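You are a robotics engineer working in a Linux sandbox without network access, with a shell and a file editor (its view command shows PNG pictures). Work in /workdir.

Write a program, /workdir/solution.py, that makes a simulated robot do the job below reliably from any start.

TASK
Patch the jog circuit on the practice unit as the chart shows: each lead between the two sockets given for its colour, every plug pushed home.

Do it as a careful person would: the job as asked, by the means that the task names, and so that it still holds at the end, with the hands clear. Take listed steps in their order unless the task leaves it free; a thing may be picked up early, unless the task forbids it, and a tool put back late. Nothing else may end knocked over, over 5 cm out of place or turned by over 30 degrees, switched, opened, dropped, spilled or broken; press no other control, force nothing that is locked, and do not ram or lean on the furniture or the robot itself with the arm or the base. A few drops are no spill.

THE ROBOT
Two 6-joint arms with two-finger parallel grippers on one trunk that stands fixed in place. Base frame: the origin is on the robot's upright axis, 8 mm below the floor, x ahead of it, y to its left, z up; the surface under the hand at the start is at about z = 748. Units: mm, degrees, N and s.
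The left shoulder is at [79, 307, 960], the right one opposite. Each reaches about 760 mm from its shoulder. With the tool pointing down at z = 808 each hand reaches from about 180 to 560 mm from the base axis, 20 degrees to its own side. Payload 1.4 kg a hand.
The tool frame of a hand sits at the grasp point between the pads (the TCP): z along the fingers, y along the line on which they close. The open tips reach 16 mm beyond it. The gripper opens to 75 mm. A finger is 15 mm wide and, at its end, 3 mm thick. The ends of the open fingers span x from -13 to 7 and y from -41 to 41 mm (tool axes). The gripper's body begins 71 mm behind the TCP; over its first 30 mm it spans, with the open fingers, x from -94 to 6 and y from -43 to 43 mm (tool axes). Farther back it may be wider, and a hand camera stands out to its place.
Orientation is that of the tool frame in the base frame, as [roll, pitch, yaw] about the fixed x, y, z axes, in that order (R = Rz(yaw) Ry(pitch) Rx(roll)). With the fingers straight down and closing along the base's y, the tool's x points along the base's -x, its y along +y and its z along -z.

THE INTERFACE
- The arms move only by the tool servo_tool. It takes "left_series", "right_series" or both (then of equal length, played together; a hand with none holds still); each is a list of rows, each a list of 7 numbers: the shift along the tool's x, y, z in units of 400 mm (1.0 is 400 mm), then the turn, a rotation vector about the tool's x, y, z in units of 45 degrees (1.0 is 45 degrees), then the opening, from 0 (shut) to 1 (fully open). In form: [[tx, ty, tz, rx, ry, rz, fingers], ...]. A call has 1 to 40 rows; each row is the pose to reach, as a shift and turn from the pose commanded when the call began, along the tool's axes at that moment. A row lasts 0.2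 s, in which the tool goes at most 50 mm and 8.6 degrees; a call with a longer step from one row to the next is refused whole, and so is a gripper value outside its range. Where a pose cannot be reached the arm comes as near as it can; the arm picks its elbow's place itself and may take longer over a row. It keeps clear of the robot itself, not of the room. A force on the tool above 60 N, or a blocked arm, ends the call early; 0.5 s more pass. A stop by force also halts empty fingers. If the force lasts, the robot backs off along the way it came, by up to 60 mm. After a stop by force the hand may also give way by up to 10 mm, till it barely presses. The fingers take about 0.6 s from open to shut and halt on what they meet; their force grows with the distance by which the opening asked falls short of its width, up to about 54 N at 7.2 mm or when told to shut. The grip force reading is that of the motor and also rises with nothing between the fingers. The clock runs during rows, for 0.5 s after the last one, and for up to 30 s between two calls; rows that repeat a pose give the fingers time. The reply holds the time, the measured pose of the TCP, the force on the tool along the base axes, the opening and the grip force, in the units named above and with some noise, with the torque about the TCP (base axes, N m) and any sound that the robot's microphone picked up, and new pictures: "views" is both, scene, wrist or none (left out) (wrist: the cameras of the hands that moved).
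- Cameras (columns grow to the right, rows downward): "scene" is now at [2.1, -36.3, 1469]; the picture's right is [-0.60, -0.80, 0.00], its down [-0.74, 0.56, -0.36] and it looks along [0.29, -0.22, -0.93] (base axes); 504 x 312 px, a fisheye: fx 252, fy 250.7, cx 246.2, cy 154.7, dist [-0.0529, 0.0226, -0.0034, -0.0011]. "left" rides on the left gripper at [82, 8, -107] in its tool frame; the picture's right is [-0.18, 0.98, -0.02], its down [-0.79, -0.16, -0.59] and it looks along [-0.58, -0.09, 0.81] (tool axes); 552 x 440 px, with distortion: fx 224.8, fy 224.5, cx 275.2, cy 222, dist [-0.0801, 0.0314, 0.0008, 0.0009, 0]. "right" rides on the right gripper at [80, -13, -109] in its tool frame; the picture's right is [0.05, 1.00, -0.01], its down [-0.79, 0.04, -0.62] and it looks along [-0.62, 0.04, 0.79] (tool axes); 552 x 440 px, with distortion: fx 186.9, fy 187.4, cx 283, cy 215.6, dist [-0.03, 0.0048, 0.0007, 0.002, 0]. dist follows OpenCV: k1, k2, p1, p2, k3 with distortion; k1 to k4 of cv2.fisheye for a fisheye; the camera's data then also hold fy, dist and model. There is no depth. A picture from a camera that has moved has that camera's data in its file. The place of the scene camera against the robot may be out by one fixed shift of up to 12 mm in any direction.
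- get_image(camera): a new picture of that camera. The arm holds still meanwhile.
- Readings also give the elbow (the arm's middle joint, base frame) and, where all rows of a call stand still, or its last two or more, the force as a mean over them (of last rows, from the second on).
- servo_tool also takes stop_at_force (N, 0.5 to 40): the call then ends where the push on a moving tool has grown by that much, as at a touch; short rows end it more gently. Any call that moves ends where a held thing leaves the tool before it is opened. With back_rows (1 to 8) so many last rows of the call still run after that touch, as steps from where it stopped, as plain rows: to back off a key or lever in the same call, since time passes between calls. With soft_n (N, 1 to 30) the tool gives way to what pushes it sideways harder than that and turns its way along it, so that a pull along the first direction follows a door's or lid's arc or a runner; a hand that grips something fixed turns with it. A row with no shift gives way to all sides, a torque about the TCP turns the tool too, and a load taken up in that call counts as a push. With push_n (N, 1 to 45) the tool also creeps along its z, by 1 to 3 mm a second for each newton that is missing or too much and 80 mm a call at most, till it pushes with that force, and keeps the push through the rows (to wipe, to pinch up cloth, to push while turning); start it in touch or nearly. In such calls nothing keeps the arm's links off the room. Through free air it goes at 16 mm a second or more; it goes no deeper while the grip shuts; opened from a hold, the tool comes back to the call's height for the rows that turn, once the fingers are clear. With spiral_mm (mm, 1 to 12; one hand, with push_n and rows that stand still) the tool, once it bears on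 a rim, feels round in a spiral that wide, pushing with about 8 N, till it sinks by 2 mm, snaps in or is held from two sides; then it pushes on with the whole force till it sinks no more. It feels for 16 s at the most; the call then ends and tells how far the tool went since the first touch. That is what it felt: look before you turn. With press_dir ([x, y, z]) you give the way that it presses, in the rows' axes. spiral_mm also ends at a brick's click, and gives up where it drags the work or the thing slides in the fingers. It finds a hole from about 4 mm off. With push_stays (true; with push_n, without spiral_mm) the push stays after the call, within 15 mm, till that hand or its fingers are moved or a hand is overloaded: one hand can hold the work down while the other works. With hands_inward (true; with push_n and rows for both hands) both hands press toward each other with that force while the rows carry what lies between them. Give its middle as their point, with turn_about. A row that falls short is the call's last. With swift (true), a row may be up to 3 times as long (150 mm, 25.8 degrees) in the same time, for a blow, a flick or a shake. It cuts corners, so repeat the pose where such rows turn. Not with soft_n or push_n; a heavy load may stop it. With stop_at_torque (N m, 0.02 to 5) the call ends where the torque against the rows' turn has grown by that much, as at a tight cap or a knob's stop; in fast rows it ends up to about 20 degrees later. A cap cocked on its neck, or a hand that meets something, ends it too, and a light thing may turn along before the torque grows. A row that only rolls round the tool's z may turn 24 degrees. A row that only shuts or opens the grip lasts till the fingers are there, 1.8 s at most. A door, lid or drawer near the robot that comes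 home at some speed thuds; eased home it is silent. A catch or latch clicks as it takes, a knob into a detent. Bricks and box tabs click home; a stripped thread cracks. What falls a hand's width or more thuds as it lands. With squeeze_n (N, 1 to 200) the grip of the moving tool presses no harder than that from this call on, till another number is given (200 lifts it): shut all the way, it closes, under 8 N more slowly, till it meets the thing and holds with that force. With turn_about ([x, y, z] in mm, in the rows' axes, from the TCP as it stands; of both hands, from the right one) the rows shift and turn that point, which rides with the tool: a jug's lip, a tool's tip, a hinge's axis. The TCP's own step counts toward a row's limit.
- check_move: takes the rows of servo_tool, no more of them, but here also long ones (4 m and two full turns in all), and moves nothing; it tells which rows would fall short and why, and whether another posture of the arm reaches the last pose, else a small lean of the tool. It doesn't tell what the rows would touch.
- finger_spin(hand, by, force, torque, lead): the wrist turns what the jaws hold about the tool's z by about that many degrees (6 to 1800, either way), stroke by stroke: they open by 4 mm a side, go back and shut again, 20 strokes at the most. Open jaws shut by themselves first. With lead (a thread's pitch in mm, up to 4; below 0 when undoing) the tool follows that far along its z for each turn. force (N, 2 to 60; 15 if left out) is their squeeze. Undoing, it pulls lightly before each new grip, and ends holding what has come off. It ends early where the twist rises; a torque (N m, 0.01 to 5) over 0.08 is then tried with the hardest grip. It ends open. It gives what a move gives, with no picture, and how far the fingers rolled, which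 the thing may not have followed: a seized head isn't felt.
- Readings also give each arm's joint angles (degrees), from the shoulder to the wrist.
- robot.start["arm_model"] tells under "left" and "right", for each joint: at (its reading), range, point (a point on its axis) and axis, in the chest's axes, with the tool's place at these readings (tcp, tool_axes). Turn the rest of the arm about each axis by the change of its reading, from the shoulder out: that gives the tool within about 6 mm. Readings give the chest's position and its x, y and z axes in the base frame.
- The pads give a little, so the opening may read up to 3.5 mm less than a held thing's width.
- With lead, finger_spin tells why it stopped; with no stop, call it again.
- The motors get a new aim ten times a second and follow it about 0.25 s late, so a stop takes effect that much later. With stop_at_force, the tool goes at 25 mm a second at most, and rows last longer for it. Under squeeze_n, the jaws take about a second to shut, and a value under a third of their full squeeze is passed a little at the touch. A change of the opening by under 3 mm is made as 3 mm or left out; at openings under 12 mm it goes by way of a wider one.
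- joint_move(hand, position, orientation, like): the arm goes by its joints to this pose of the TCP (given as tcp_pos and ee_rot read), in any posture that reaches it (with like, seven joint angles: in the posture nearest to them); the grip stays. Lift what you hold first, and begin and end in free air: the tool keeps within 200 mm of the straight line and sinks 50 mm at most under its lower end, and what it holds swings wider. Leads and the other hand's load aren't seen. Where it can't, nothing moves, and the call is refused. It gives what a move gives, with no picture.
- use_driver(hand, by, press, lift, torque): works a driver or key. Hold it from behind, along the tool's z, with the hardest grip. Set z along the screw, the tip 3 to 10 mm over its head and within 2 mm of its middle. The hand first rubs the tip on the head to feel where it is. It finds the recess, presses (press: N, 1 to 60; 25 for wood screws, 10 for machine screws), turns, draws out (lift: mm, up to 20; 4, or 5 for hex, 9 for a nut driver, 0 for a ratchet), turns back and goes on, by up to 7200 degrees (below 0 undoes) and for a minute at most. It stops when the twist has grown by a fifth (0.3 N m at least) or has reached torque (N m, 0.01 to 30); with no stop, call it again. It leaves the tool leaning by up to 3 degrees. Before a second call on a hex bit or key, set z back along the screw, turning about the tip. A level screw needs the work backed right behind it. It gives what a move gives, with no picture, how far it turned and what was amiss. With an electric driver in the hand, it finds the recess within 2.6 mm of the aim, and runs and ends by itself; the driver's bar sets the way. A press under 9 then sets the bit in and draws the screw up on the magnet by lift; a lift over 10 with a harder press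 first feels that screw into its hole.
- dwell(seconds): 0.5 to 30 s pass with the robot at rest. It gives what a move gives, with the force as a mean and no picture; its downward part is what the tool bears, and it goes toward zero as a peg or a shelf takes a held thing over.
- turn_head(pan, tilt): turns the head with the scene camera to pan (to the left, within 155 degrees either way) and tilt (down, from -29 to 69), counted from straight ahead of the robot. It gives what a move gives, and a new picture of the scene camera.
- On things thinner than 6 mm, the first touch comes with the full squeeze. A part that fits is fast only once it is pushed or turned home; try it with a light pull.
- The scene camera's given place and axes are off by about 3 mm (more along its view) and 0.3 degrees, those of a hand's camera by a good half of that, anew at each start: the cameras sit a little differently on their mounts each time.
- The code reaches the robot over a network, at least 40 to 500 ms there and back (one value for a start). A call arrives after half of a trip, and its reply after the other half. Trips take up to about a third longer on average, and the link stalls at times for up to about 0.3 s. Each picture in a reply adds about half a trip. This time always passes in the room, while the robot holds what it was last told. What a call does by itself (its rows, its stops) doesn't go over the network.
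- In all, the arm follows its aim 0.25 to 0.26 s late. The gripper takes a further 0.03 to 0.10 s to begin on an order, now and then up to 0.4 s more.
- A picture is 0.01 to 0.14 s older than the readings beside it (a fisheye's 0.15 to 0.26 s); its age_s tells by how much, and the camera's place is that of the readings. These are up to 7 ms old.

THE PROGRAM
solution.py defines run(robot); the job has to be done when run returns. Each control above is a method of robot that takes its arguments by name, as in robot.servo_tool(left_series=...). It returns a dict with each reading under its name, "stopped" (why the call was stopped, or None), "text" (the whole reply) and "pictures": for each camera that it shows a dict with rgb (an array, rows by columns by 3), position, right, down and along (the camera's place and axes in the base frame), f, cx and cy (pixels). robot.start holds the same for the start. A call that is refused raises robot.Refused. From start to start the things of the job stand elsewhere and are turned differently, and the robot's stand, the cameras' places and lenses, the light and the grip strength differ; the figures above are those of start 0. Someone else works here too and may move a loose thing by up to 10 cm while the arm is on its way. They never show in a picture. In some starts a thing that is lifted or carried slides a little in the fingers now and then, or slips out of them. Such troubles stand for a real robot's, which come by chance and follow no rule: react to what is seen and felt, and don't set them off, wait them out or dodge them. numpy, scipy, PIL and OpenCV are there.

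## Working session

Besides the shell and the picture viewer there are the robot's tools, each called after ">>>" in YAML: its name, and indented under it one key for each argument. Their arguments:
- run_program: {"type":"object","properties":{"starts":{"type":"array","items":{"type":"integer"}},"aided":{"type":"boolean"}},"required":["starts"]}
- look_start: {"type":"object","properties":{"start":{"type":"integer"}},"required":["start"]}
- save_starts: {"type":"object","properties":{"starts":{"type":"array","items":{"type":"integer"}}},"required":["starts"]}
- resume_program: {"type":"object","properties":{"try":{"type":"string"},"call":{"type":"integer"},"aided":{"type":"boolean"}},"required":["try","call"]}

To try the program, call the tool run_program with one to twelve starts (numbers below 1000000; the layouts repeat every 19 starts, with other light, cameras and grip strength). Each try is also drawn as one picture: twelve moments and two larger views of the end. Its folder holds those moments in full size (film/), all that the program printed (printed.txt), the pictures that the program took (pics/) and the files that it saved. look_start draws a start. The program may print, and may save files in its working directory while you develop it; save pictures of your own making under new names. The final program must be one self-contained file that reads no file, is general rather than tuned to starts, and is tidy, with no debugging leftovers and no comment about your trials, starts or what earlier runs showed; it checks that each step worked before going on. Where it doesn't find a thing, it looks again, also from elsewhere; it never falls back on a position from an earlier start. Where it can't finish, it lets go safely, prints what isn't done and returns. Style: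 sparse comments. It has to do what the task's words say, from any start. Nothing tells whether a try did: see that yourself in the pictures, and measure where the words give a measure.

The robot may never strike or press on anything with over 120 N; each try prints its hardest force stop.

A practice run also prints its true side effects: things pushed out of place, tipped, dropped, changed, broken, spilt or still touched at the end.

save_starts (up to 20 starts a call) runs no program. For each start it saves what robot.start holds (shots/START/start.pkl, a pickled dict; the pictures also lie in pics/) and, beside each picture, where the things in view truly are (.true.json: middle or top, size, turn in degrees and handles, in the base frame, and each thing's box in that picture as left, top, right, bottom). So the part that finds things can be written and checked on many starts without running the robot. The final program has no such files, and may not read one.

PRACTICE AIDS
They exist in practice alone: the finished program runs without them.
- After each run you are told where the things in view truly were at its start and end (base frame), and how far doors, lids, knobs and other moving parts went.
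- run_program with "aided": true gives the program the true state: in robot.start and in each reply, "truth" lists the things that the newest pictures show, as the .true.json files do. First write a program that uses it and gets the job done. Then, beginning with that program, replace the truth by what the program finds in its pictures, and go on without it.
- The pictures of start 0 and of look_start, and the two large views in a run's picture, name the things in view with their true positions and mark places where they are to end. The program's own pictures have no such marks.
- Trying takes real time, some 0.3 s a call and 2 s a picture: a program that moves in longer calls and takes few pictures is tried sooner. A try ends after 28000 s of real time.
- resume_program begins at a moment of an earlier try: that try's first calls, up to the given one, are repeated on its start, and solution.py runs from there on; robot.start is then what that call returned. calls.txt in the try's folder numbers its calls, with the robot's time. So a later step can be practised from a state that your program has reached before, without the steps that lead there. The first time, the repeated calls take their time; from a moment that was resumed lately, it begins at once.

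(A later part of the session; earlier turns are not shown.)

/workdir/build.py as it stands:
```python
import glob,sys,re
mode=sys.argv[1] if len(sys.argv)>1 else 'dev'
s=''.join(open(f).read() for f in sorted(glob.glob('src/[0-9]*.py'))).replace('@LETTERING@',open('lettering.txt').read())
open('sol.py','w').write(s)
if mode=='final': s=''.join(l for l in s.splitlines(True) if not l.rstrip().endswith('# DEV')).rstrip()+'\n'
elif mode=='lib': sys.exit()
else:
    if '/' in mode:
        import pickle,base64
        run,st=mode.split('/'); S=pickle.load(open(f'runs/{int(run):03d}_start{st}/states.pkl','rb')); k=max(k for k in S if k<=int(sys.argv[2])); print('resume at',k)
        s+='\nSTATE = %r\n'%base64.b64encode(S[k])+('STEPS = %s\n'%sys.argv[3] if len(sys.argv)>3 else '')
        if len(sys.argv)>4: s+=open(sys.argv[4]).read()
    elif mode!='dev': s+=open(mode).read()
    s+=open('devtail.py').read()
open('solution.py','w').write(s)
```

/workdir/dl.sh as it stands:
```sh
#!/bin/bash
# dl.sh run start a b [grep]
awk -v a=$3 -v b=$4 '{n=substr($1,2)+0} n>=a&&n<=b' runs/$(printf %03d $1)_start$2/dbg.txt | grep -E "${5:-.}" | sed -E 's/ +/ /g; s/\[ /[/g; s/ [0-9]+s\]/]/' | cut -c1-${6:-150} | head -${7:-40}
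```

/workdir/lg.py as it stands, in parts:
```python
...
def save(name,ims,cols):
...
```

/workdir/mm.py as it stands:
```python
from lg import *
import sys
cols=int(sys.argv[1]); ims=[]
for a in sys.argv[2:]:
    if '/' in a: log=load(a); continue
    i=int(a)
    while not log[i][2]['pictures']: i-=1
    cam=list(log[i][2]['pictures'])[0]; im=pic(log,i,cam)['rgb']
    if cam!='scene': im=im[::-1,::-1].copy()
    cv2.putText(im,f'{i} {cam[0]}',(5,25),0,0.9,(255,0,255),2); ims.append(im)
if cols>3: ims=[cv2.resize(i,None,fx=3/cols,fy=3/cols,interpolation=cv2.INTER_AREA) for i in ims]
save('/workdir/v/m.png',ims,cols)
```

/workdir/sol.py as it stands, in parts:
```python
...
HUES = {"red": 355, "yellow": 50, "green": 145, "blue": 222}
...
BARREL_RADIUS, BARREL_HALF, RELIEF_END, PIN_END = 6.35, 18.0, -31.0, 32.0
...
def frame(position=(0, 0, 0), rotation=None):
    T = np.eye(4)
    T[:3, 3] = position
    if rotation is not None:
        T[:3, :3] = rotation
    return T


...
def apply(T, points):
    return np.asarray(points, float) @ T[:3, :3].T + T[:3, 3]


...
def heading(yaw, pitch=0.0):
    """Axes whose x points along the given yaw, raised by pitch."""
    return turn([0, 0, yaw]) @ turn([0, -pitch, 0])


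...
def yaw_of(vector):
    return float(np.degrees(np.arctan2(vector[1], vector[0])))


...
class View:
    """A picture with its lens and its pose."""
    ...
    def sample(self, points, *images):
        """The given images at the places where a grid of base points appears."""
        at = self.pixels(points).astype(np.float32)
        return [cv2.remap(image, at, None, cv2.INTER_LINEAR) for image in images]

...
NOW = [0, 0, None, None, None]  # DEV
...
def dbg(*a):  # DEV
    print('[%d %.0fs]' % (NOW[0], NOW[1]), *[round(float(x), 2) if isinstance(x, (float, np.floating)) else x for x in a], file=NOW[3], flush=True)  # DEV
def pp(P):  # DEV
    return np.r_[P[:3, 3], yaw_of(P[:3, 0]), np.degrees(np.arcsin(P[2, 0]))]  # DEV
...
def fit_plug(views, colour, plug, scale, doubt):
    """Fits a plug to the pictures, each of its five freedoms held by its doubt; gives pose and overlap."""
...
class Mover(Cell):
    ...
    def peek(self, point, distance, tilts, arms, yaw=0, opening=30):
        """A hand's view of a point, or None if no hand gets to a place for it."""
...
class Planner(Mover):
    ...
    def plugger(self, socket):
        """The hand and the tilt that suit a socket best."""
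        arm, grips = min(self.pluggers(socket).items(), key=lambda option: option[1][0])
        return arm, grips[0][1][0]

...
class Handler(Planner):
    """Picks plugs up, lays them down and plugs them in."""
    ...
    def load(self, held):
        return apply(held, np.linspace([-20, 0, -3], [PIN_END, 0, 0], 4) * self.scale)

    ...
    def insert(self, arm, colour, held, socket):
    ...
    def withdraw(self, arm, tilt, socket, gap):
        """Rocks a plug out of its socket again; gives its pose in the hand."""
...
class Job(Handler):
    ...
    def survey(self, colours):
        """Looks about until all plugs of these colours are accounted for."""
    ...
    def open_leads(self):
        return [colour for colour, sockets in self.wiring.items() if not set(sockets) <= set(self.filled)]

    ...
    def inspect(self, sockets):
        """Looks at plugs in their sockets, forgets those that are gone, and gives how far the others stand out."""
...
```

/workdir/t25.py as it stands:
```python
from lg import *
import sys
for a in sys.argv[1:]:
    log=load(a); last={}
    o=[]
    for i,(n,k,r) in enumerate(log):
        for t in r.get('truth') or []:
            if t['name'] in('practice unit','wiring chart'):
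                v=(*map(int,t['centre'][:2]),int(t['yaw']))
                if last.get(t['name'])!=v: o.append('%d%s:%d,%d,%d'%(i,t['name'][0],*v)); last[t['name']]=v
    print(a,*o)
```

```bash
cd /workdir && python3 t25.py 29/18 | cut -c1-100 | head -30; ./dl.sh 29 18 113 143 'press|NOTE|seated' 150 24; ./dl.sh 29 18 282 292 'press|NOTE' 150 12
```

```text
29/18 0p:440,-400,-129 0w:580,-551,-134 125p:440,-401,-129 126p:440,-402,-129 128p:443,-406,-127 165
[118] press 0 -0.73 [5.7 1. 0.9] [0.1 0.7 -0.1] True 0.25 [6.1 1.3 -6.6] False err [-1 0 -1 0 -5]
[119] press 5 1.73 [8.2 0.9 2.3] [0.2 0.8 0. ] True 0.66 [8.8 1.4 -1.9] False err [-1 0 0 0 -5]
[120] press 9 5.2 [11.7 1.1 1.5] [0.4 -0. 0.2] True 0.42 [5.3 0.2 -0.9] False err [-1 0 -1 0 -5]
[121] press 12 6.4 [12.9 1.1 0.9] [0.6 0.7 0.2] True 0.94 [3.7 -1.4 2. ] False err [-2 0 -1 0 -3]
[122] press 15 7.1 [13.6 1. 1. ] [0.4 1.1 0.2] True 0.82 [13.8 0.3 1.8] False err [-1 0 -1 0 -4]
[123] press -2 6.98 [13.5 0.9 0.8] [0.3 0.7 0.1] True 0.1 [2.4 6.1 -8.4] False err [-1 0 -1 0 -3]
[124] press 17 8.13 [14.6 1.2 -0.2] [0.7 1.3 0.4] True 0.76 [7.4 -0.9 1.9] False err [-1 0 -2 -1 -2]
[125] press 19 8.7 [15.2 1.1 -0. ] [0.5 1.3 0.4] True 1.05 [9.9 -0.8 4.7] False err [0 0 -2 0 -2]
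[126] press 20 9.36 [15.8 1.6 -0.7] [1.1 0.9 0.7] True 2.92 [6.1 -0.1 5.7] False err [-2 0 -1 -1 -1]
[127] press 21 10.02 [16.5 1.8 -0.7] [1.3 0.9 0.9] True 2.89 [11.3 0.5 4.5] False err [-2 0 -1 -1 -1]
[128] press 21 10.53 [17. 2.6 -0.7] [2.5 -1.3 1.6] True 12.15 [0.2 0.3 21.2] False err [-2 1 -2 0 -1]
[128] NOTE slid 12
[131] seated 8 [-1. -3.7 -0. -0. 0.1 1.4] 0.92 False err [0 -1 0 1 -1]
[132] seated 8 [-0.4 0.9 -0. 0. 0.1 -1.7] 0.93 True err [0 -1 0 1 -1]
[138] press 0 12.27 [0.1 0. 0.2] [0. 0.3 -0. ] True 0.13 [5.2 1.4 -3.9] False err [0 1 -2 0 -1]
[139] press 5 12.36 [0.2 0.1 0.4] [0.2 0.6 -0.1] True 0.25 [7.3 1. -3.3] False err [-1 0 -2 0 -1]
[140] press 9 12.53 [0.4 0.2 0.3] [0.4 0.6 0. ] True 0.52 [11.8 -0.6 -7.1] False err [-1 0 -2 0 -1]
[141] press 12 12.91 [0.7 0.3 0.6] [0.3 1.1 0.2] True 0.85 [8.5 -0.6 -2.4] True err [0 0 -1 0 -2]
[285] press 0 3.32 [10.3 -0.4 1. ] [0. 0.3 0.1] True 0.18 [4.7 0.3 -2.5] False err [1 -1 -3 -2 -3]
[286] press 5 4.84 [11.8 -0.4 1.5] [-0. 1.1 0.2] True 0.58 [12.5 0.5 -9.5] False err [1 -1 -3 -2 -4]
[287] press 9 8.75 [15.7 -0.2 1.2] [0.1 0.7 0.6] True 0.47 [12.3 -0.1 -4.6] False err [1 -2 -3 -2 -4]
[288] press 12 9.6 [16.6 -0.4 0.7] [0. 1.3 0.2] True 1.09 [11.4 -0.4 -1.4] False err [1 -1 -4 -2 -3]
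[289] press 15 10.29 [17.3 -0.2 0.7] [0. 1.4 0.5] True 1.04 [10.8 -0.3 -2.1] False err [1 -1 -4 -2 -3]
[290] press -2 10.23 [17.2 -0.4 0.6] [-0.3 1.2 0.5] True 0.76 [-2.6 4.4 -4.8] False err [1 -1 -4 -1 -2]
[291] press 17 36.9 [43.9 -7. 5.5] [1.9 -4.4 -1.9] False 19.03 [-2.7 1.7 22.2] False err [30 -9 1 3 -4]
[291] NOTE slid 19
```

```bash
cd /workdir && python3 sm.py 29 | grep -oE '^== .*start[0-9]+|^[0-9]+ [a-z][0-9] [LR]\([0-9]+,.again|[0-9]+:[0-9]+\*|slid [0-9]+' | sed -E 's/^[0-9]+ ([a-z][0-9]) .*/(\1 again)/; s/:[0-9]+\*//' | tr '\n' ' ' | sed 's/== /\n/g'; echo; python3 t25.py 29/3 | cut -c1-100 | head -24
```

```text
029_start13 21 21 20 slid 6 (y8 again) slid 6 (y8 again) 15 slid 6 (r0 again) 15 19 slid 8 (g9 again) 17 (g2 again) 12 
029_start16 22 22 20 22 slid 7 (r6 again) 21 (r6 again) 
029_start18 21 19 19 slid 12 (y8 again) 12 slid 10 (r0 again) slid 10 (r0 again) 15 20 slid 19 
029_start2 21 22 21 
029_start3 21 20 20 20 21 21 slid 6 slid 9 (g9 again) slid 6 (g9 again) slid 9 slid 10 slid 13 
029_start4 17 12 21 12 15 12 19 20 
029_start5 12 9 9 9 9 (r0 again) 17 (r6 again) 20 (r6 again) 15 12 12 9 
029_start6 21 20 20 21 22 21 22 23 
029_start7 20 21 19 20 19 (r0 again) 20 20 21 17 
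29/3 0p:515,123,-90 9w:819,95,-102 174p:513,122,-89 175p:548,11,-58 176p:537,111,-85 177p:541,112,-8
```

```bash
cd /workdir && cat > t31.py <<'E'
import sys,re,glob,collections,numpy as np
def nums(s): return [float(x) for x in re.findall(r'-?\d+\.?\d*',s)]
R=collections.defaultdict(list)
for run in sys.argv[1:]:
  for d in sorted(glob.glob(f'runs/{int(run):03d}_start*')):
    prev=None;again=False
    for l in open(d+'/dbg.txt'):
        if 'PLAN' in l: again='again' in l
        m=re.match(r'\[(\d+) \d+s\] press (\S+) (\S+) \[(.*?)\] \[(.*?)\] (\w+) (\S+) \[(.*?)\] (\w+)',l)
        if not m: continue
        f=float(m[2]);dep=float(m[3]);sl=float(m[7]);F=nums(m[8]);sn=m[9]=='True'
        k=0 if f==0 else k+1
        if k and not again: R[k].append((f,dep-prev[0],sl-prev[1],sn,sl>5.5,*F))
        prev=(dep,sl)
for k in sorted(R):
    a=np.array(R[k],float); print(k,'n',len(a),'f %.0f adv %.1f dslid %.2f snaps %d slides %d'%(a[:,0].mean(),np.median(a[:,1]),a[:,2].mean(),a[:,3].sum(),a[:,4].sum()),'F',np.median(a[:,5:],0).round(1),a[:,5:].std(0).round(1))
E
python3 t31.py 29 20; grep -n "def perches" -A95 src_v3/5[05]*.py | grep -E "def " ; grep -n "brac\|hold_down\|bystander" src_v3/*.py | cut -c1-170
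```

```text
1 n 101 f 5 adv 1.7 dslid 0.15 snaps 0 slides 0 F [ 6.8 -0.3 -1.1] [2.7 2.2 2.6]
2 n 101 f 9 adv 2.3 dslid -0.02 snaps 5 slides 0 F [ 8.4 -1.9 -1.3] [3.3 2.4 3.1]
3 n 96 f 12 adv 1.1 dslid 0.09 snaps 6 slides 0 F [ 8.2 -1.4 -3. ] [3.4 2.5 2.6]
4 n 90 f 15 adv 0.8 dslid 0.27 snaps 1 slides 2 F [12.8 -1.8 -2.8] [3.4 2.2 2.8]
5 n 88 f -2 adv -0.1 dslid -1.41 snaps 0 slides 0 F [-0.3  3.8 -0.8] [2.5 3.6 2.9]
6 n 50 f 17 adv 1.1 dslid 2.41 snaps 2 slides 2 F [10.4 -0.5 -3.1] [3.4 3.1 4.4]
7 n 46 f 19 adv 1.0 dslid 0.06 snaps 6 slides 0 F [14.  -2.  -3.5] [3.5 2.2 2.7]
8 n 40 f 20 adv 1.2 dslid 0.40 snaps 12 slides 3 F [10.6 -0.6 -3.2] [3.8 2.3 3.2]
9 n 24 f 21 adv 0.8 dslid 0.10 snaps 12 slides 1 F [13.4 -1.7 -3.2] [4.1 2.2 3.3]
10 n 12 f 21 adv 1.0 dslid 1.05 snaps 2 slides 2 F [ 8.7 -0.3 -2.6] [5.1 2.1 7.5]
11 n 8 f 22 adv 0.8 dslid 0.35 snaps 3 slides 0 F [13.  -1.7 -1.4] [2.8 1.5 4.5]
12 n 5 f 22 adv 0.8 dslid 0.88 snaps 3 slides 0 F [ 6.3 -0.5  4.5] [4.4 1.1 3.7]
13 n 2 f 23 adv 0.4 dslid 2.36 snaps 1 slides 1 F [ 7.4 -0.8 11.4] [4.1 1.4 2. ]
src_v3/50_plan.py:116:    def perches(self, arm, socket):
src_v3/50_plan.py-129-    def bracing(self, socket):
src_v3/30_arm.py:4:    # Joint offsets, sag per N m, shift and turn of the camera on its bracket, and a shift of the whole arm.
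src_v3/30_arm.py:29:        self.bracket = np.linalg.inv(self.read) @ View(start["pictures"][side]).pose
src_v3/30_arm.py:118:        p, camera = apply(base, p), apply(self.bracket, [0, 0, -3])
src_v3/30_arm.py:126:        return frame(self.bracket[:3, 3] + errors[12:15], turn(errors[15:18]) @ self.bracket[:3, :3])
src_v3/40_cell.py:106:        view.read = view.pose @ np.linalg.inv(arm.bracket)
src_v3/45_mover.py:8:        self.bystander, self.snap_heard = None, False
src_v3/45_mover.py:91:        if self.bystander is not None:
src_v3/45_mover.py:92:            gaps.append(gap_between((centres, radii), self.bystander))
src_v3/45_mover.py:148:            if arm.adrift and load is None if other is arm else self.bystander is None:
src_v3/45_mover.py:163:                -apply(arm.bracket, np.array([0, -0.35, 0.94]) * distance * far))
src_v3/50_plan.py:129:    def bracing(self, socket):
src_v3/55_hands.py:281:    def hold_down(self, arm, perch):
src_v3/55_hands.py:290:            dbg('NOTE brace', force, unapply(self.unit, apply(arm.read, FINGERTIP)) - unapply(self.unit, apply(rest, FINGERTIP)), -arm.force @ self
src_v3/55_hands.py:298:        bracing = self.bracing(socket) if hard else None
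src_v3/55_hands.py:299:        if self.shoved > (42 if bracing else 30):
src_v3/55_hands.py:301:        if bracing is None:
src_v3/55_hands.py:305:        arm, tilt, holder, perch = bracing
src_v3/55_hands.py:309:            self.bystander = holder.balls(perch, 0)
src_v3/55_hands.py:310:            self.hold_down(holder, perch)
src_v3/55_hands.py:315:            self.bystander = holder.balls(shifted(perch, 25 * UP), 15)
src_v3/55_hands.py:320:                self.bystander = None
```

```bash
cd /workdir && cat > e11.py <<'E'
_rock = Handler.rocking
def rocking(self, arm, aim, held, force, yaw=0, pitch=0):
    r = _rock(self, arm, aim, held, force, yaw, pitch)
    return r[:-1] * self.cycles + r[-1:]
Handler.rocking = rocking
def estep(self):
    base = Handler.PUSHES
    def table(yaw): return [(0, 0, 0), (5, 0, 0), (9, 3, 0), (12, 4, 0), (14, 5, 0), (-2, 0, 0)] + [(f, yaw, 0) for f in (14, 15, 16, 17, 18, 19, 20, 21, 22, 23, 24)]
    for yaw, cycles, dip in VARIANTS:
        self.cycles, self.PUSHES, self.DIP, self.shoved = 1, base, 0.22, 0
        colour = self.filled[SOCKET]
        gap = self.inspect([SOCKET])[SOCKET]
        arm, tilt = self.plugger(SOCKET)
        held = self.withdraw(arm, tilt, SOCKET, gap)
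        self.cycles, self.PUSHES, self.DIP = cycles, table(yaw), dip
        dbg('NOTE variant', yaw, cycles, dip)
        self.insert(arm, colour, held, SOCKET)
    return True
Job.step = estep
SOCKET = 0
VARIANTS = [(6, 2, 0.22), (6, 2, 0.5), (9, 2, 0.35), (3, 4, 0.35), (6, 2, 0.8)]
E
python3 build.py 29/18 207 1 e11.py
cat > t32.py <<'E'
import sys,re,glob
def nums(s): return [float(x) for x in re.findall(r'-?\d+\.?\d*',s)]
for d in sorted(glob.glob(f'runs/{int(sys.argv[1]):03d}_start*')):
    for l in open(d+'/dbg.txt'):
        m=re.match(r'\[(\d+) \d+s\] press (\S+) (\S+) \[(.*?)\] \[(.*?)\] (\w+) (\S+) \[(.*?)\] (\w+) err (.*)',l)
        if m:
            F=nums(m[8]); 
            if m[2]=='0': print(' e',m[10].replace('  ',' '),end=' ')
            if float(m[2])>8: print('%s:%.1f(%.0f,%.0f)%s%s'%(m[2],float(m[3]),F[0],F[2],'s%.0f'%float(m[7]) if float(m[7])>2.5 else '','*'*(m[9]=='True')),end=' ')
        elif 'NOTE' in l or 'TROUBLE' in l: print('\n'*('variant' in l)+'<'+l.split('] ',1)[1].strip()[5:]+'>',end=' ')
print()
E
```

```text
resume at 207
```

>>> resume_program:
  try: "029_start18"
  call: 207
  aided: true

```text
start 18: the program ran to its end; ended at 871 s after 165 calls; force stops 0; side effects: none; picture: runs/030_start18/film.png
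truly, at the start (base frame, mm): red practice lead middle [656.0, -237.0, 739.0]; red practice plug middle [574.0, -135.0, 742.0], turned 28.0 degrees; red practice plug middle [618.0, -111.0, 742.0], turned 28.0 degrees; yellow practice lead middle [312.0, -160.0, 726.0]; yellow practice plug middle [434.0, -114.0, 742.0], turned -83.0 degrees; yellow practice plug middle [440.0, -163.0, 742.0], turned -84.0 degrees; green practice lead middle [307.0, -602.0, 739.0]; green practice plug middle [215.0, -503.0, 742.0], turned -113.0 degrees; green practice plug middle [195.0, -549.0, 742.0], turned -113.0 degrees; blue practice lead middle [262.0, -280.0, 739.0]; blue practice plug middle [181.0, -384.0, 742.0], turned -27.0 degrees; blue practice plug middle [226.0, -407.0, 742.0], turned -27.0 degrees; practice stop button middle [404.0, -469.0, 837.0], slid to -0.0 (shut 0.0, open 3.0); practice start button middle [356.0, -528.0, 837.0], slid to -0.0 (shut 0.0, open 3.0); practice unit middle [440.0, -400.0, 796.0], turned -129.0 degrees; wiring chart middle [580.0, -551.0, 866.0], turned -134.0 degrees
truly, at the end (base frame, mm): red practice lead middle [541.0, -220.0, 798.0]; red practice plug middle [510.0, -232.0, 788.0], turned -132.0 degrees; yellow practice lead middle [221.0, -380.0, 762.0]; yellow practice plug middle [336.0, -433.0, 788.0], turned -131.0 degrees; yellow practice plug middle [311.0, -462.0, 788.0], turned -131.0 degrees; green practice lead middle [307.0, -602.0, 739.0]; green practice plug middle [215.0, -503.0, 742.0], turned -113.0 degrees; green practice plug middle [195.0, -549.0, 742.0], turned -113.0 degrees; blue practice lead middle [368.0, -213.0, 762.0]; blue practice plug middle [484.0, -261.0, 788.0], turned 49.0 degrees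; blue practice plug middle [435.0, -318.0, 788.0], turned 49.0 degrees; practice start button middle [363.0, -532.0, 837.0], slid to -0.0 (shut 0.0, open 3.0); practice stop button middle [413.0, -475.0, 837.0], slid to -0.0 (shut 0.0, open 3.0); practice unit middle [451.0, -408.0, 796.0], turned -131.0 degrees; wiring chart middle [580.0, -551.0, 866.0], turned -134.0 degrees
truly, parts that move: practice stop button slides from 0 (shut) to 3 (open) mm: -0 at the start, -0 to -0 on the way, -0 at the end; practice start button slides from 0 (shut) to 3 (open) mm: -0 at the start, -0 to -0 on the way, -0 at the end
[0, 1, 3, 7, 8] 0
All eight plugs are home.
```

```bash
cd /workdir && python3 t32.py 30; python3 t25.py 30/18 | cut -c1-600
```

```text
<pulled 22> 
<variant 6 2 0.22>  e [ 0 1 -1 1 1] 9:7.5(6,-3) 12:8.9(11,-3) 14:10.2(12,-3) 14:11.3(10,-3) 15:12.6(11,-3)* <pulled 21> 
<variant 6 2 0.5>  e [-1 2 -1 2 0] 9:5.8(5,-4) 12:7.8(11,-8) 14:9.0(12,-6) 14:10.3(12,-8) 15:11.6(13,-7)* <pulled 21> 
<variant 9 2 0.35>  e [ 1 2 -2 2 1] 9:8.2(7,-3) 12:10.2(8,-3) 14:11.3(11,-6) 14:13.6(13,-4) 15:15.8(11,-4)* <pulled 21> 
<variant 3 4 0.35>  e [ 0 2 -1 2 0] 9:7.6(7,-3) 12:9.8(9,-3) 14:11.9(11,-6)* <pulled 21> 
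<variant 6 2 0.8>  e [ 0 2 -1 2 0] 9:4.3(9,-8) 12:8.2(12,-11) 14:9.5(14,-14) 14:10.7(12,-12) 15:11.8(13,-13) 16:13.1(16,-13)* 
30/18 0p:451,-408,-131 0w:580,-551,-134
```

```bash
cd /workdir && cat > e12.py <<'E'
def estep(self):
    import pickle
    colour = [c for c in self.open_leads() if c in self.filled.values() or self.detours[c]][0]
    self.survey([colour])
    p = self.loose[colour][0][:3, 3] * [1, 1, 0]
    out = []
    for dx, dy, yaw, dist, tilts in ((0, 0, 0, 280, (5, 20, 35)), (0, 90, 0, 210, (5, 20, 35)), (0, -90, 0, 210, (5, 20, 35)), (10, 0, 0, 210, (35, 45, 25)), (0, 0, 50, 210, (20, 30, 5)), (0, 0, -50, 210, (20, 30, 5))):
        v = self.peek(p + [dx, dy, 0], dist, tilts, self.workers, yaw)
        out.append(v and dict(v.__dict__, truth=NOW[2]))
    pickle.dump(dict(views=out, colour=colour, loose=self.loose[colour], state=self.state, filled=self.filled), open('views.pkl', 'wb'))
    return True
Job.step = estep
E
cat > multi.py <<'E'
# multi.py exp.py run/start:call ...  -> one solution.py that picks its state by the robot's time
import sys,pickle,base64,subprocess
subprocess.run(['python3','build.py','lib'])
s=open('sol.py').read(); T={}
for a in sys.argv[3:]:
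    rs,c=a.split(':'); run,st=rs.split('/'); d=f'runs/{int(run):03d}_start{st}'
    S=pickle.load(open(d+'/states.pkl','rb')); k=max(k for k in S if k<=int(c)); log=pickle.load(open(d+'/log.pkl','rb'))
    r=log[k][2]; T[tuple(r['left_tcp_pos'])+tuple(r['right_tcp_pos'])]=base64.b64encode(S[k]); print(a,'resume at',k)
s+='\nSTATES = %r\nSTEPS = %s\n'%(T,sys.argv[2])+(open(sys.argv[1]).read() if sys.argv[1]!='-' else '')+open('devtail.py').read()
s+='''
_run2 = run
def run(robot):
    here = np.r_[robot.start['left_tcp_pos'], robot.start['right_tcp_pos']]
    globals()['STATE'] = STATES[min(STATES, key=lambda k: np.linalg.norm(here - k))]
    _run2(robot)
'''
open('solution.py','w').write(s)
E
python3 multi.py e12.py 1 29/2:105 29/3:166 29/6:162 29/16:291 29/7:379 29/5:266; ./dl.sh 29 6 276 283 'shut|down'
```

```text
29/2:105 resume at 104
29/3:166 resume at 165
29/6:162 resume at 161
29/16:291 resume at 283
29/7:379 resume at 378
29/5:266 resume at 266
[281] down 0.37 [-3.5 -3.1 11.1] [-0.9 -0.7 -0.4]
[282] shut 0.0 [-3.2 -2.1 7.2]
```

>>> resume_program:
  try: "029_start2"
  call: 104
  aided: true

```text
start 2: the program ran to its end; ended at 297 s after 12 calls; force stops 0; side effects: none; picture: runs/031_start2/film.png
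truly, at the start (base frame, mm): red practice lead middle [641.0, 255.0, 751.0]; red practice plug middle [533.0, 185.0, 754.0], turned 114.0 degrees; red practice plug middle [512.0, 230.0, 754.0], turned 114.0 degrees; yellow practice lead middle [449.0, 77.0, 751.0]; yellow practice plug middle [411.0, 193.0, 754.0], turned 20.0 degrees; yellow practice plug middle [458.0, 210.0, 754.0], turned 20.0 degrees; green practice lead middle [596.0, -389.0, 751.0]; green practice plug middle [466.0, -373.0, 754.0], turned -108.0 degrees; blue practice lead middle [418.0, -169.0, 751.0]; blue practice plug middle [374.0, -292.0, 754.0], turned -9.0 degrees; blue practice plug middle [423.0, -299.0, 754.0], turned -9.0 degrees; red coil middle [150.0, -732.0, 775.0], turned -178.0 degrees; folded blue work t-shirt middle [588.0, 462.0, 777.0], turned -92.0 degrees; folded blue work t-shirt middle [595.0, 453.0, 757.0], turned -95.0 degrees; practice start button middle [534.0, -234.0, 845.0], slid to -0.0 (shut 0.0, open 3.0)
truly, at the end (base frame, mm): red practice lead middle [641.0, 255.0, 751.0]; red practice plug middle [533.0, 185.0, 754.0], turned 114.0 degrees; yellow practice lead middle [355.0, -93.0, 758.0]; yellow practice plug middle [454.0, -176.0, 798.0], turned -92.0 degrees; yellow practice plug middle [416.0, 54.0, 754.0], turned -16.0 degrees; green practice lead middle [596.0, -389.0, 751.0]; green practice plug middle [482.0, -325.0, 754.0], turned -108.0 degrees; green practice plug middle [466.0, -373.0, 754.0], turned -108.0 degrees; blue practice lead middle [425.0, -13.0, 773.0]; blue practice plug middle [461.0, -31.0, 798.0], turned 88.0 degrees; blue practice plug middle [463.0, 42.0, 798.0], turned 88.0 degrees; red coil middle [150.0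, -732.0, 775.0], turned -178.0 degrees; folded blue work t-shirt middle [588.0, 462.0, 777.0], turned -92.0 degrees; practice start button middle [534.0, -234.0, 845.0], slid to -0.0 (shut 0.0, open 3.0); folded blue work t-shirt middle [595.0, 453.0, 757.0], turned -95.0 degrees
truly, parts that move: practice start button slides from 0 (shut) to 3 (open) mm: -0 at the start, -0 to -0 on the way, -0 at the end; practice stop button slides from 0 (shut) to 3 (open) mm: -0 at the start, -0 to -0 on the way, -0 at the end
[1, 3, 7] 0
All eight plugs are home.
```

>>> resume_program:
  try: "029_start3"
  call: 165
  aided: true

```text
start 3: the program ran to its end; ended at 449 s after 12 calls; force stops 0; side effects: none; picture: runs/032_start3/film.png
truly, at the start (base frame, mm): red practice lead middle [589.0, 452.0, 735.0]; red practice plug middle [470.0, 396.0, 739.0], turned 106.0 degrees; red practice plug middle [456.0, 444.0, 739.0], turned 106.0 degrees; yellow practice lead middle [397.0, 232.0, 735.0]; yellow practice plug middle [361.0, 360.0, 739.0], turned 5.0 degrees; yellow practice plug middle [411.0, 364.0, 739.0], turned 5.0 degrees; green practice lead middle [650.0, -199.0, 735.0]; green practice plug middle [530.0, -142.0, 739.0], turned -104.0 degrees; green practice plug middle [517.0, -191.0, 739.0], turned -104.0 degrees; blue practice lead middle [384.0, 41.0, 735.0]; blue practice plug middle [345.0, -86.0, 739.0], turned -6.0 degrees; blue practice plug middle [395.0, -91.0, 739.0], turned -6.0 degrees; red coil middle [206.0, -489.0, 758.0], turned -177.0 degrees; practice unit middle [515.0, 123.0, 794.0], turned -90.0 degrees; practice stop button middle [530.0, 44.0, 836.0], slid to -0.0 (shut 0.0, open 3.0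); practice start button middle [530.0, -34.0, 836.0], slid to -0.0 (shut 0.0, open 3.0)
truly, at the end (base frame, mm): red practice lead middle [322.0, 336.0, 738.0]; red practice plug middle [433.0, 296.0, 739.0], turned -127.0 degrees; red practice plug middle [442.0, 300.0, 786.0], turned -90.0 degrees; yellow practice lead middle [399.0, 52.0, 748.0]; yellow practice plug middle [443.0, 25.0, 786.0], turned -89.0 degrees; yellow practice plug middle [442.0, -14.0, 786.0], turned -90.0 degrees; green practice lead middle [650.0, -199.0, 735.0]; green practice plug middle [517.0, -191.0, 739.0], turned -104.0 degrees; blue practice lead middle [385.0, 192.0, 755.0]; blue practice plug middle [442.0, 182.0, 786.0], turned 90.0 degrees; blue practice plug middle [442.0, 260.0, 786.0], turned 90.0 degrees; red coil middle [206.0, -489.0, 758.0], turned -177.0 degrees; folded blue work t-shirt middle [554.0, 650.0, 761.0], turned -91.0 degrees; folded blue work t-shirt middle [561.0, 641.0, 741.0], turned -94.0 degrees
truly, parts that move: practice stop button slides from 0 (shut) to 3 (open) mm: -0 at the start, -0 to -0 on the way, -0 at the end; practice start button slides from 0 (shut) to 3 (open) mm: -0 at the start, -0 to -0 on the way, -0 at the end
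[0, 1, 3, 7, 8] 0
All eight plugs are home.
```

>>> resume_program:
  try: "029_start6"
  call: 161
  aided: true

```text
start 6: the program ran to its end; ended at 453 s after 12 calls; force stops 0; side effects: none; picture: runs/033_start6/film.png
truly, at the start (base frame, mm): red practice lead middle [494.0, 423.0, 745.0]; red practice plug middle [362.0, 394.0, 749.0], turned 88.0 degrees; red practice plug middle [364.0, 444.0, 749.0], turned 88.0 degrees; yellow practice lead middle [341.0, 174.0, 745.0]; yellow practice plug middle [357.0, 307.0, 749.0], turned -18.0 degrees; yellow practice plug middle [405.0, 292.0, 749.0], turned -18.0 degrees; green practice lead middle [613.0, -113.0, 745.0]; green practice plug middle [483.0, -82.0, 749.0], turned -92.0 degrees; green practice plug middle [481.0, -132.0, 749.0], turned -92.0 degrees; blue practice lead middle [379.0, 30.0, 745.0]; blue practice plug middle [342.0, -99.0, 749.0], turned -5.0 degrees; blue practice plug middle [392.0, -104.0, 749.0], turned -5.0 degrees; practice unit middle [510.0, 174.0, 807.0], turned -87.0 degrees; practice stop button middle [531.0, 93.0, 851.0], slid to -0.0 (shut 0.0, open 3.0); practice start button middle [535.0, 11.0, 851.0], slid to -0.0 (shut 0.0, open 3.0)
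truly, at the end (base frame, mm): red practice lead middle [296.0, 366.0, 753.0]; red practice plug middle [391.0, 306.0, 749.0], turned -144.0 degrees; red practice plug middle [425.0, 354.0, 798.0], turned -87.0 degrees; yellow practice lead middle [329.0, 75.0, 762.0]; yellow practice plug middle [440.0, 67.0, 798.0], turned -87.0 degrees; yellow practice plug middle [442.0, 26.0, 799.0], turned -87.0 degrees; green practice lead middle [613.0, -113.0, 745.0]; green practice plug middle [481.0, -132.0, 749.0], turned -92.0 degrees; blue practice lead middle [319.0, 273.0, 758.0]; blue practice plug middle [431.0, 231.0, 799.0], turned 93.0 degrees; blue practice plug middle [427.0, 313.0, 798.0], turned -86.0 degrees; red coil middle [199.0, -469.0, 771.0], turned 135.0 degrees; folded blue work t-shirt middle [506.0, 709.0, 771.0], turned -87.0 degrees; folded blue work t-shirt middle [514.0, 701.0, 752.0], turned -90.0 degrees
truly, parts that move: practice stop button slides from 0 (shut) to 3 (open) mm: -0 at the start, -0 to -0 on the way, -0 at the end; practice start button slides from 0 (shut) to 3 (open) mm: -0 at the start, -0 to -0 on the way, -0 at the end
[0, 1, 3, 7, 8] 0
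All eight plugs are home.
```

>>> resume_program:
  try: "029_start16"
  call: 283
  aided: true

```text
start 16: the program ran to its end; ended at 667 s after 20 calls; force stops 0; side effects: none; picture: runs/034_start16/film.png
truly, at the start (base frame, mm): red practice lead middle [253.0, 672.0, 749.0]; red practice plug middle [243.0, 545.0, 753.0], turned 170.0 degrees; red practice plug middle [194.0, 554.0, 753.0], turned 170.0 degrees; yellow practice lead middle [316.0, 258.0, 749.0]; yellow practice plug middle [204.0, 328.0, 753.0], turned 49.0 degrees; yellow practice plug middle [240.0, 363.0, 753.0], turned 41.0 degrees; green practice lead middle [646.0, 261.0, 749.0]; green practice plug middle [545.0, 174.0, 753.0], turned -17.0 degrees; green practice plug middle [593.0, 160.0, 753.0], turned -17.0 degrees; blue practice lead middle [382.0, 279.0, 750.0]; blue practice plug middle [425.0, 159.0, 753.0], turned 30.0 degrees; red coil middle [610.0, -386.0, 773.0], turned -146.0 degrees; practice stop button middle [489.0, 379.0, 843.0], slid to -0.0 (shut 0.0, open 3.0); practice unit middle [421.0, 407.0, 804.0], turned -33.0 degrees; practice start button middle [550.0, 340.0, 843.0], slid to -0.0 (shut 0.0, open 3.0); wiring chart middle [594.0, 529.0, 882.0], turned -40.0 degrees
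truly, at the end (base frame, mm): red practice lead middle [386.0, 380.0, 815.0]; red practice plug middle [372.0, 277.0, 761.0], turned -25.0 degrees; yellow practice lead middle [420.0, 188.0, 776.0]; yellow practice plug middle [490.0, 282.0, 796.0], turned -33.0 degrees; yellow practice plug middle [459.0, 302.0, 796.0], turned -33.0 degrees; green practice lead middle [646.0, 261.0, 749.0]; green practice plug middle [545.0, 174.0, 753.0], turned -17.0 degrees; blue practice lead middle [298.0, 368.0, 773.0]; blue practice plug middle [338.0, 382.0, 796.0], turned 146.0 degrees; blue practice plug middle [278.0, 422.0, 797.0], turned 147.0 degrees; practice unit middle [421.0, 408.0, 804.0], turned -34.0 degrees; practice stop button middle [489.0, 380.0, 843.0], slid to -0.0 (shut 0.0, open 3.0); wiring chart middle [594.0, 529.0, 882.0], turned -40.0 degrees; folded blue work t-shirt middle [47.0, 757.0, 775.0], turned -46.0 degrees; folded blue work t-shirt middle [59.0, 756.0, 756.0], turned -48.0 degrees; red coil middle [610.0, -386.0, 773.0], turned -146.0 degrees
truly, parts that move: practice stop button slides from 0 (shut) to 3 (open) mm: -0 at the start, -0 to -0 on the way, -0 at the end; practice start button slides from 0 (shut) to 3 (open) mm: -0 at the start, -0 to -0 on the way, -0 at the end
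[1, 3, 7, 8] 1
All eight plugs are home.
```

```bash
cd /workdir && cat > t33.py <<'E'
from sol import *
import sol,pickle,glob,time
from lg import save
def get(run):
    D=pickle.load(open(glob.glob(f'runs/{run:03d}_*/views.pkl')[0],'rb')); V=[]
    for d in D['views']:
        v=None
        if d: v=View.__new__(View); v.__dict__.update(d)
        V.append(v)
    return D,V
if __name__=='__main__':
  ims=[]
  for run in (31,32,33,34):
    D,V=get(run); s=D['state'][4]; c=D['colour']
    print(run,[v and (v.anchored,*v.pose[:3,3].round().astype(int).tolist()) for v in V])
    for idx in ([0],[1,2],[0,1,2],[0,4,5],[0,1,2,3]):
        p,o=fit_plug([V[i] for i in idx if V[i]],c,D['loose'][0],s,[10,10,8,20,15]); print('  ',idx,pp(p),round(o,2))
    if run in (31,34): ims+=[cv2.resize(V[i].rgb.astype(np.uint8)[::-1,::-1],None,fx=.7,fy=.7,interpolation=cv2.INTER_AREA) for i in (1,2,4,5) if V[i]]
  save('v/m.png',ims,4)
E
python3 t33.py; ./dl.sh 34 16 0 99 'survey' 100 3
```

```text
31 [(True, -168, 136, 262), (True, -190, 223, 169), (True, -232, 46, 131), (True, -220, 133, 131), (True, -169, 12, 213), (True, -158, 253, 144)]
   [0] [-53.  131.5  -8.5  77.    2.9] 0.75
   [1, 2] [-59.9 131.1   6.3  69.4  -5.4] 0.78
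   [0, 1, 2] [-59.4 130.7   5.8  74.5  -0.8] 0.74
   [0, 4, 5] [-59.6 130.5   5.9  76.    0.9] 0.73
   [0, 1, 2, 3] [-59.2 130.8   5.6  74.7  -0.4] 0.74
32 [(True, -114, 180, 267), (True, -142, 268, 175), (True, -109, 89, 251), (True, -213, 180, 174), (True, -121, 67, 221), (False, -117, 292, 219)]
   [0] [-29.8 178.   25.3 -37.1  19.9] 0.71
   [1, 2] [-26.1 178.4   6.4 -36.9  -3.5] 0.82
   [0, 1, 2] [-25.8 178.2   6.3 -36.5  -3.2] 0.78
   [0, 4, 5] [-25.  178.7   4.7 -36.5   0.8] 0.75
   [0, 1, 2, 3] [-25.8 178.3   6.2 -36.4  -1. ] 0.79
33 [(True, -139, 141, 268), (True, -130, 233, 252), (True, -131, 52, 251), (True, -235, 142, 174), (True, -140, 35, 221), (False, -144, 250, 221)]
   [0] [-48.6 144.9  -1.2 -52.4 -17.2] 0.87
   [1, 2] [-51.4 145.5   5.8 -58.2   2.1] 0.85
   [0, 1, 2] [-51.3 145.5   5.7 -58.1   2. ] 0.84
   [0, 4, 5] [-51.4 145.3   6.6 -58.1   3.2] 0.82
   [0, 1, 2, 3] [-51.3 145.3   6.3 -57.6   0.9] 0.84
34 [(True, -169, -70, 271), (True, -206, 38, 178), (True, -204, -145, 178), (True, -236, -52, 142), (True, -180, -111, 178), (True, -174, 40, 178)]
   [0] [-89.6 -34.3  21.   12.   -8. ] 0.79
   [1, 2] [-87.  -32.9  13.8  10.3   3.1] 0.84
   [0, 1, 2] [-87.  -33.   13.8  10.5   3.1] 0.83
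   [0, 4, 5] [-87.4 -33.2  13.9  10.5   2.9] 0.82
   [0, 1, 2, 3] [-87.1 -33.   13.8  10.4   3.3] 0.82
[9] survey red [-85.4 -38.5 5.8 6.4 0. ] 0.89 err -
```

View /workdir/v/m.png

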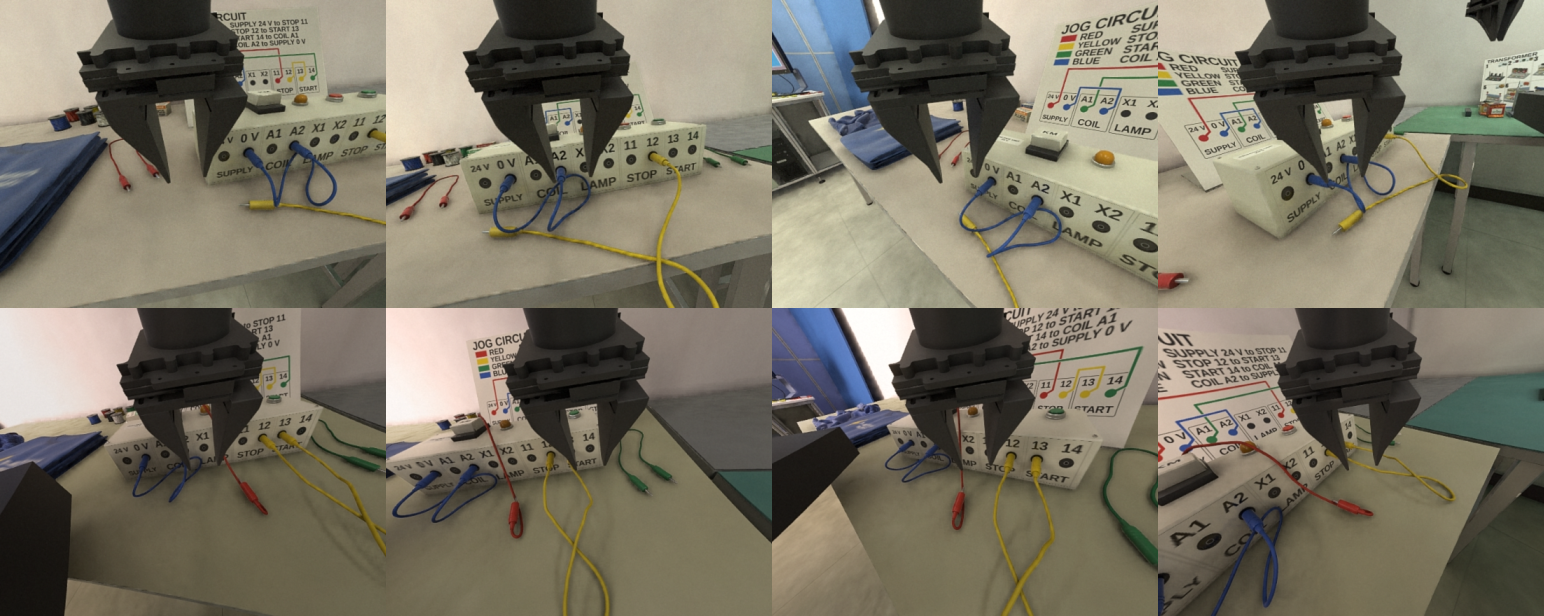

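```bash
cd /workdir && cat >> src/25_plug.py <<'E'
def lead_points(views, colour, centre):
    """Points over the bench that have this colour in two views at least, and in all that show them."""
    grid = np.stack(np.meshgrid(*(np.arange(low, high, 3.0) for low, high in ((-150, 120), (-220, 220), (2, 100))),
                                indexing="ij"), -1) + [*centre[:2], 0]
    grid = grid.reshape(len(grid), -1, 3)
    votes = 0
    for view in views:
        gaps = cv2.distanceTransform((view.colours[colour] * view.open < 0.22).astype(np.uint8), cv2.DIST_L2, 3)
        gap, shown = view.sample(grid, gaps + 1, view.clear)
        hit = (gap >= 1) & ((gap - 1) * np.linalg.norm(grid - view.pose[:3, 3], axis=-1) < 1.5 * view.focal[0])
        votes = votes + np.where(hit, 1, -9 * (shown > 0))
    return grid[votes >= 2]


def trace_cord(points, plug, scale):
    """Frames along a plug's cord, 8 mm apart, with x pointing back toward the plug."""
    at, way, frames = apply(plug, [RELIEF_END * scale, 0, 0]), -plug[:3, 0], []
    for _ in range(30):
        offsets = points - at
        ahead = points[(abs(np.linalg.norm(offsets, axis=1) - 10) < 3) & (offsets @ way > 7)]
        if len(ahead) < 2:
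            break
        step = ahead.mean(0) - at
        step /= np.linalg.norm(step)
        at, way = at + 8 * step, (way + step) / np.linalg.norm(way + step)
        frames.append(frame(at, heading(yaw_of(-way), np.degrees(np.arcsin(-way[2])))))
    return frames


E
python3 build.py lib; cat > t34.py <<'E'
from t33 import *
COL=dict(red=(220,30,30),yellow=(200,180,0),green=(0,150,60),blue=(40,70,220))
def draw(C,c0,T=(),marks=()):
    im=np.full((560,880,3),255,np.uint8)
    def px(p): return (int(440-2*(p[1]-c0[1])),int(240-2*(p[0]-c0[0])))
    cv2.line(im,px([0,208]),px([0,-208]),(0,0,0),1)
    for col,P in C.items():
        for p in P[np.argsort(P[:,2])]: cv2.circle(im,px(p),3,tuple(int(255+(c-255)*np.clip(0.3+p[2]/70,0,1)) for c in COL[col]),-1)
    for k,f in enumerate(T):
        cv2.circle(im,px(f[:3,3]),2,(0,0,0),-1)
        if k%3==0: cv2.putText(im,'%d'%f[2,3],px(f[:3,3]+[0,-5,0]),0,0.6,(0,0,0),1)
    for m in marks: cv2.circle(im,px(m),6,(255,0,255),2)
    return cv2.resize(im,None,fx=.7,fy=.7,interpolation=cv2.INTER_AREA)
if __name__=='__main__':
  ims=[]
  for run in (31,32,33,34):
    D,V=get(run); s=D['state'][4]; c=D['colour']; V=V[:3]
    p,o=fit_plug(V,c,D['loose'][0],s,[10,10,8,20,15])
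    t=time.time(); C={col:lead_points(V,col,p[:3,3]) for col in HUES}; print(time.time()-t,{k:len(v) for k,v in C.items()})
    ims.append(draw(C,p[:3,3],trace_cord(C[c],p,s)))
  save('v/m.png',ims,2)
E
python3 t34.py
```

```text
0.8644001483917236 {'red': 419, 'yellow': 2316, 'green': 0, 'blue': 5525}
0.7253162860870361 {'red': 1306, 'yellow': 1189, 'green': 0, 'blue': 33116}
0.650468111038208 {'red': 1641, 'yellow': 730, 'green': 0, 'blue': 7039}
0.6636090278625488 {'red': 841, 'yellow': 2022, 'green': 803, 'blue': 3130}
```

View /workdir/v/m.png

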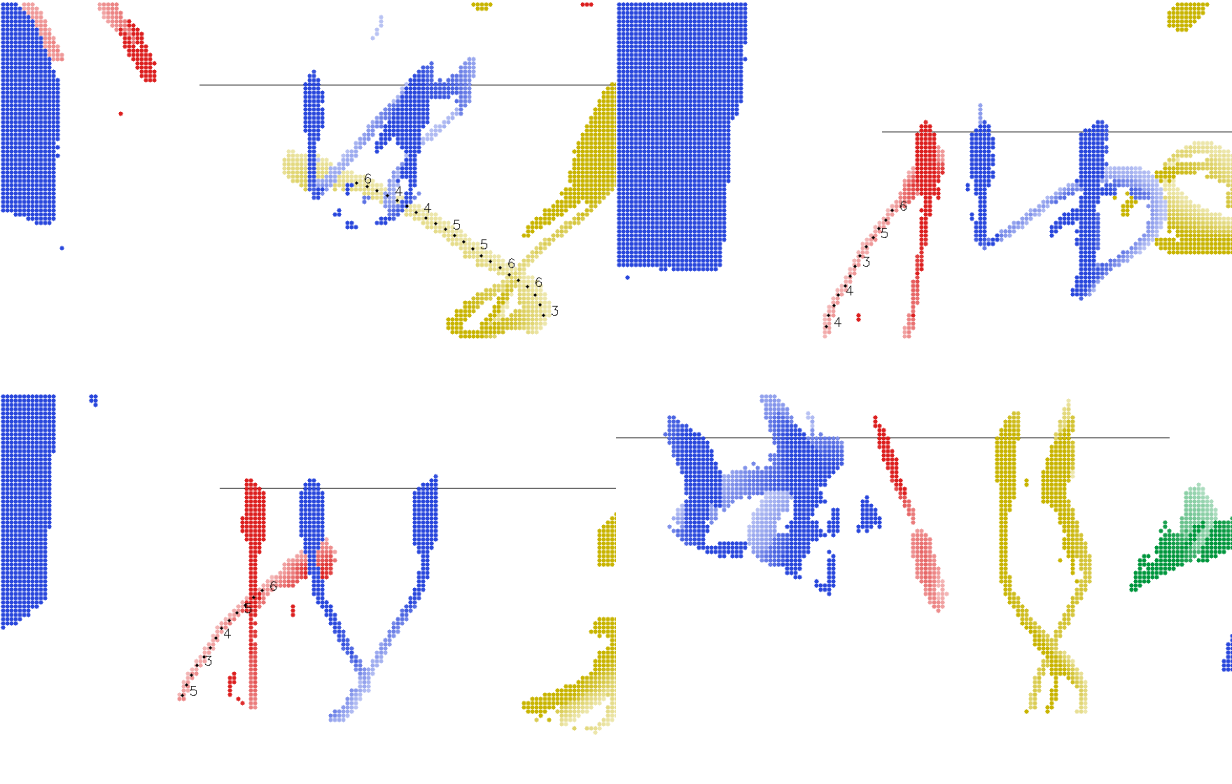

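```bash
cd /workdir && ./dl.sh 29 7 306 313 . 170 14; cat > t35.py <<'E'
from lg import *
from sol import *
import sys
L=[];F=[]
for a in ('29/4','29/13','29/18'):
    log=load(a)
    for i,(n,kw,r) in enumerate(log):
        if n=='servo_tool':
            s='left' if 'left_series' in kw else 'right'; rows=kw[s+'_series']
            if np.linalg.norm(rows[-1][:3])*400>100 and kw['views']=='wrist':
                F.append(np.linalg.norm(r[s+'_contact_force']))
print(len(F),np.percentile(F,[50,90,99,100]))
log=load('29/7')
for i in range(308,314): print(i,log[i][0],log[i][2]['right_tcp_pos'],log[i][2]['right_contact_force'],np.array(log[i][1]['right_series'][-1][:6])*[400,400,400,45,45,45],log[i][2]['right_joint angles'])
E
python3 t35.py; python3 mm.py 3 29/7 300 308 312
```

```text
[307] fit [-72. -183.1 3.4 94. -0.3] err [1 -3 -3 0 0] 0.64 1.0
[307] down -2.46 [-2. -0.3 7.7] [0.4 -0.9 -0.1]
[308] shut 11.1 [1.5 -0.5 7.3]
[309] face right (9, 13) [-2.6 -0. 2. 0.2 0.5 0. ] 10.42 [437.2 -13.6 733.7 7.1] 933.82
[309] in hand [0.6 -0.8 1.2 0. 0.2 -1.5] 0.64 [-70.8 -182.7 41.2 92.7 -0.2] err [1 -4 0 -1 0] 11.1
[310] face right (15, 15) [0.5 -0.7 0. -0.1 -0.1 -0.1] 1.18 [437.2 -13.6 733.6 7.1] 933.81
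[310] in hand [-0.3 -1. -1. 0. 0.2 -1.5] 0.62 [-50.5 -169.9 70.1 0.3 -0.5] err [-3 -2 0 -2 0] 11.1
[311] face right (13, 13) [-0.1 -0.5 -0.3 0. -0.2 -0.1] 1.3 [437.3 -13.6 733.6 7.1] 933.83
[312] TROUBLE the right hand does not line up with the socket
79 [ 2.8  5.3 11.5 13.1]
308 servo_tool [396.0, -213.9, 750.5] [0.8, -0.4, 7.0] [ 0.  0.  0.  0. -0.  0.] [6.5, 35.6, 0.0, 115.4, 30.4, 59.3, -95.3]
309 servo_tool [397.5, -212.1, 785.9] [3.3, -0.9, -2.0] [-18.7  -1.1 -32.6   0.    0.   -0. ] [6.9, 30.2, 0.0, 113.7, 37.0, 59.5, -95.2]
310 servo_tool [403.0, -183.8, 820.2] [-1.8, -1.0, 0.6] [-43.6 -13.9 -15.1  48.2  -2.1  79.9] [20.6, 13.6, 0.0, 132.9, 0.4, 96.7, 10.4]
311 servo_tool [415.3, -179.9, 801.0] [-2.4, -1.0, 1.0] [-1.3  1.5 23.8  0.1 -0.6  0.3] [20.5, 19.1, 0.0, 131.6, -4.2, 96.8, 10.6]
312 servo_tool [417.0, -180.0, 801.3] [-0.5, 0.0, 0.3] [-1.  -0.9  0.5  0.2 -0.  -0. ] [20.6, 19.2, 0.0, 131.4, -4.3, 97.3, 10.9]
313 servo_tool [394.6, -183.5, 800.4] [2.2, -0.1, -1.9] [ 20.2  -0.6 -13.2   0.2   0.2   0. ] [21.4, 15.7, 0.0, 136.8, -6.1, 97.8, 11.5]
```

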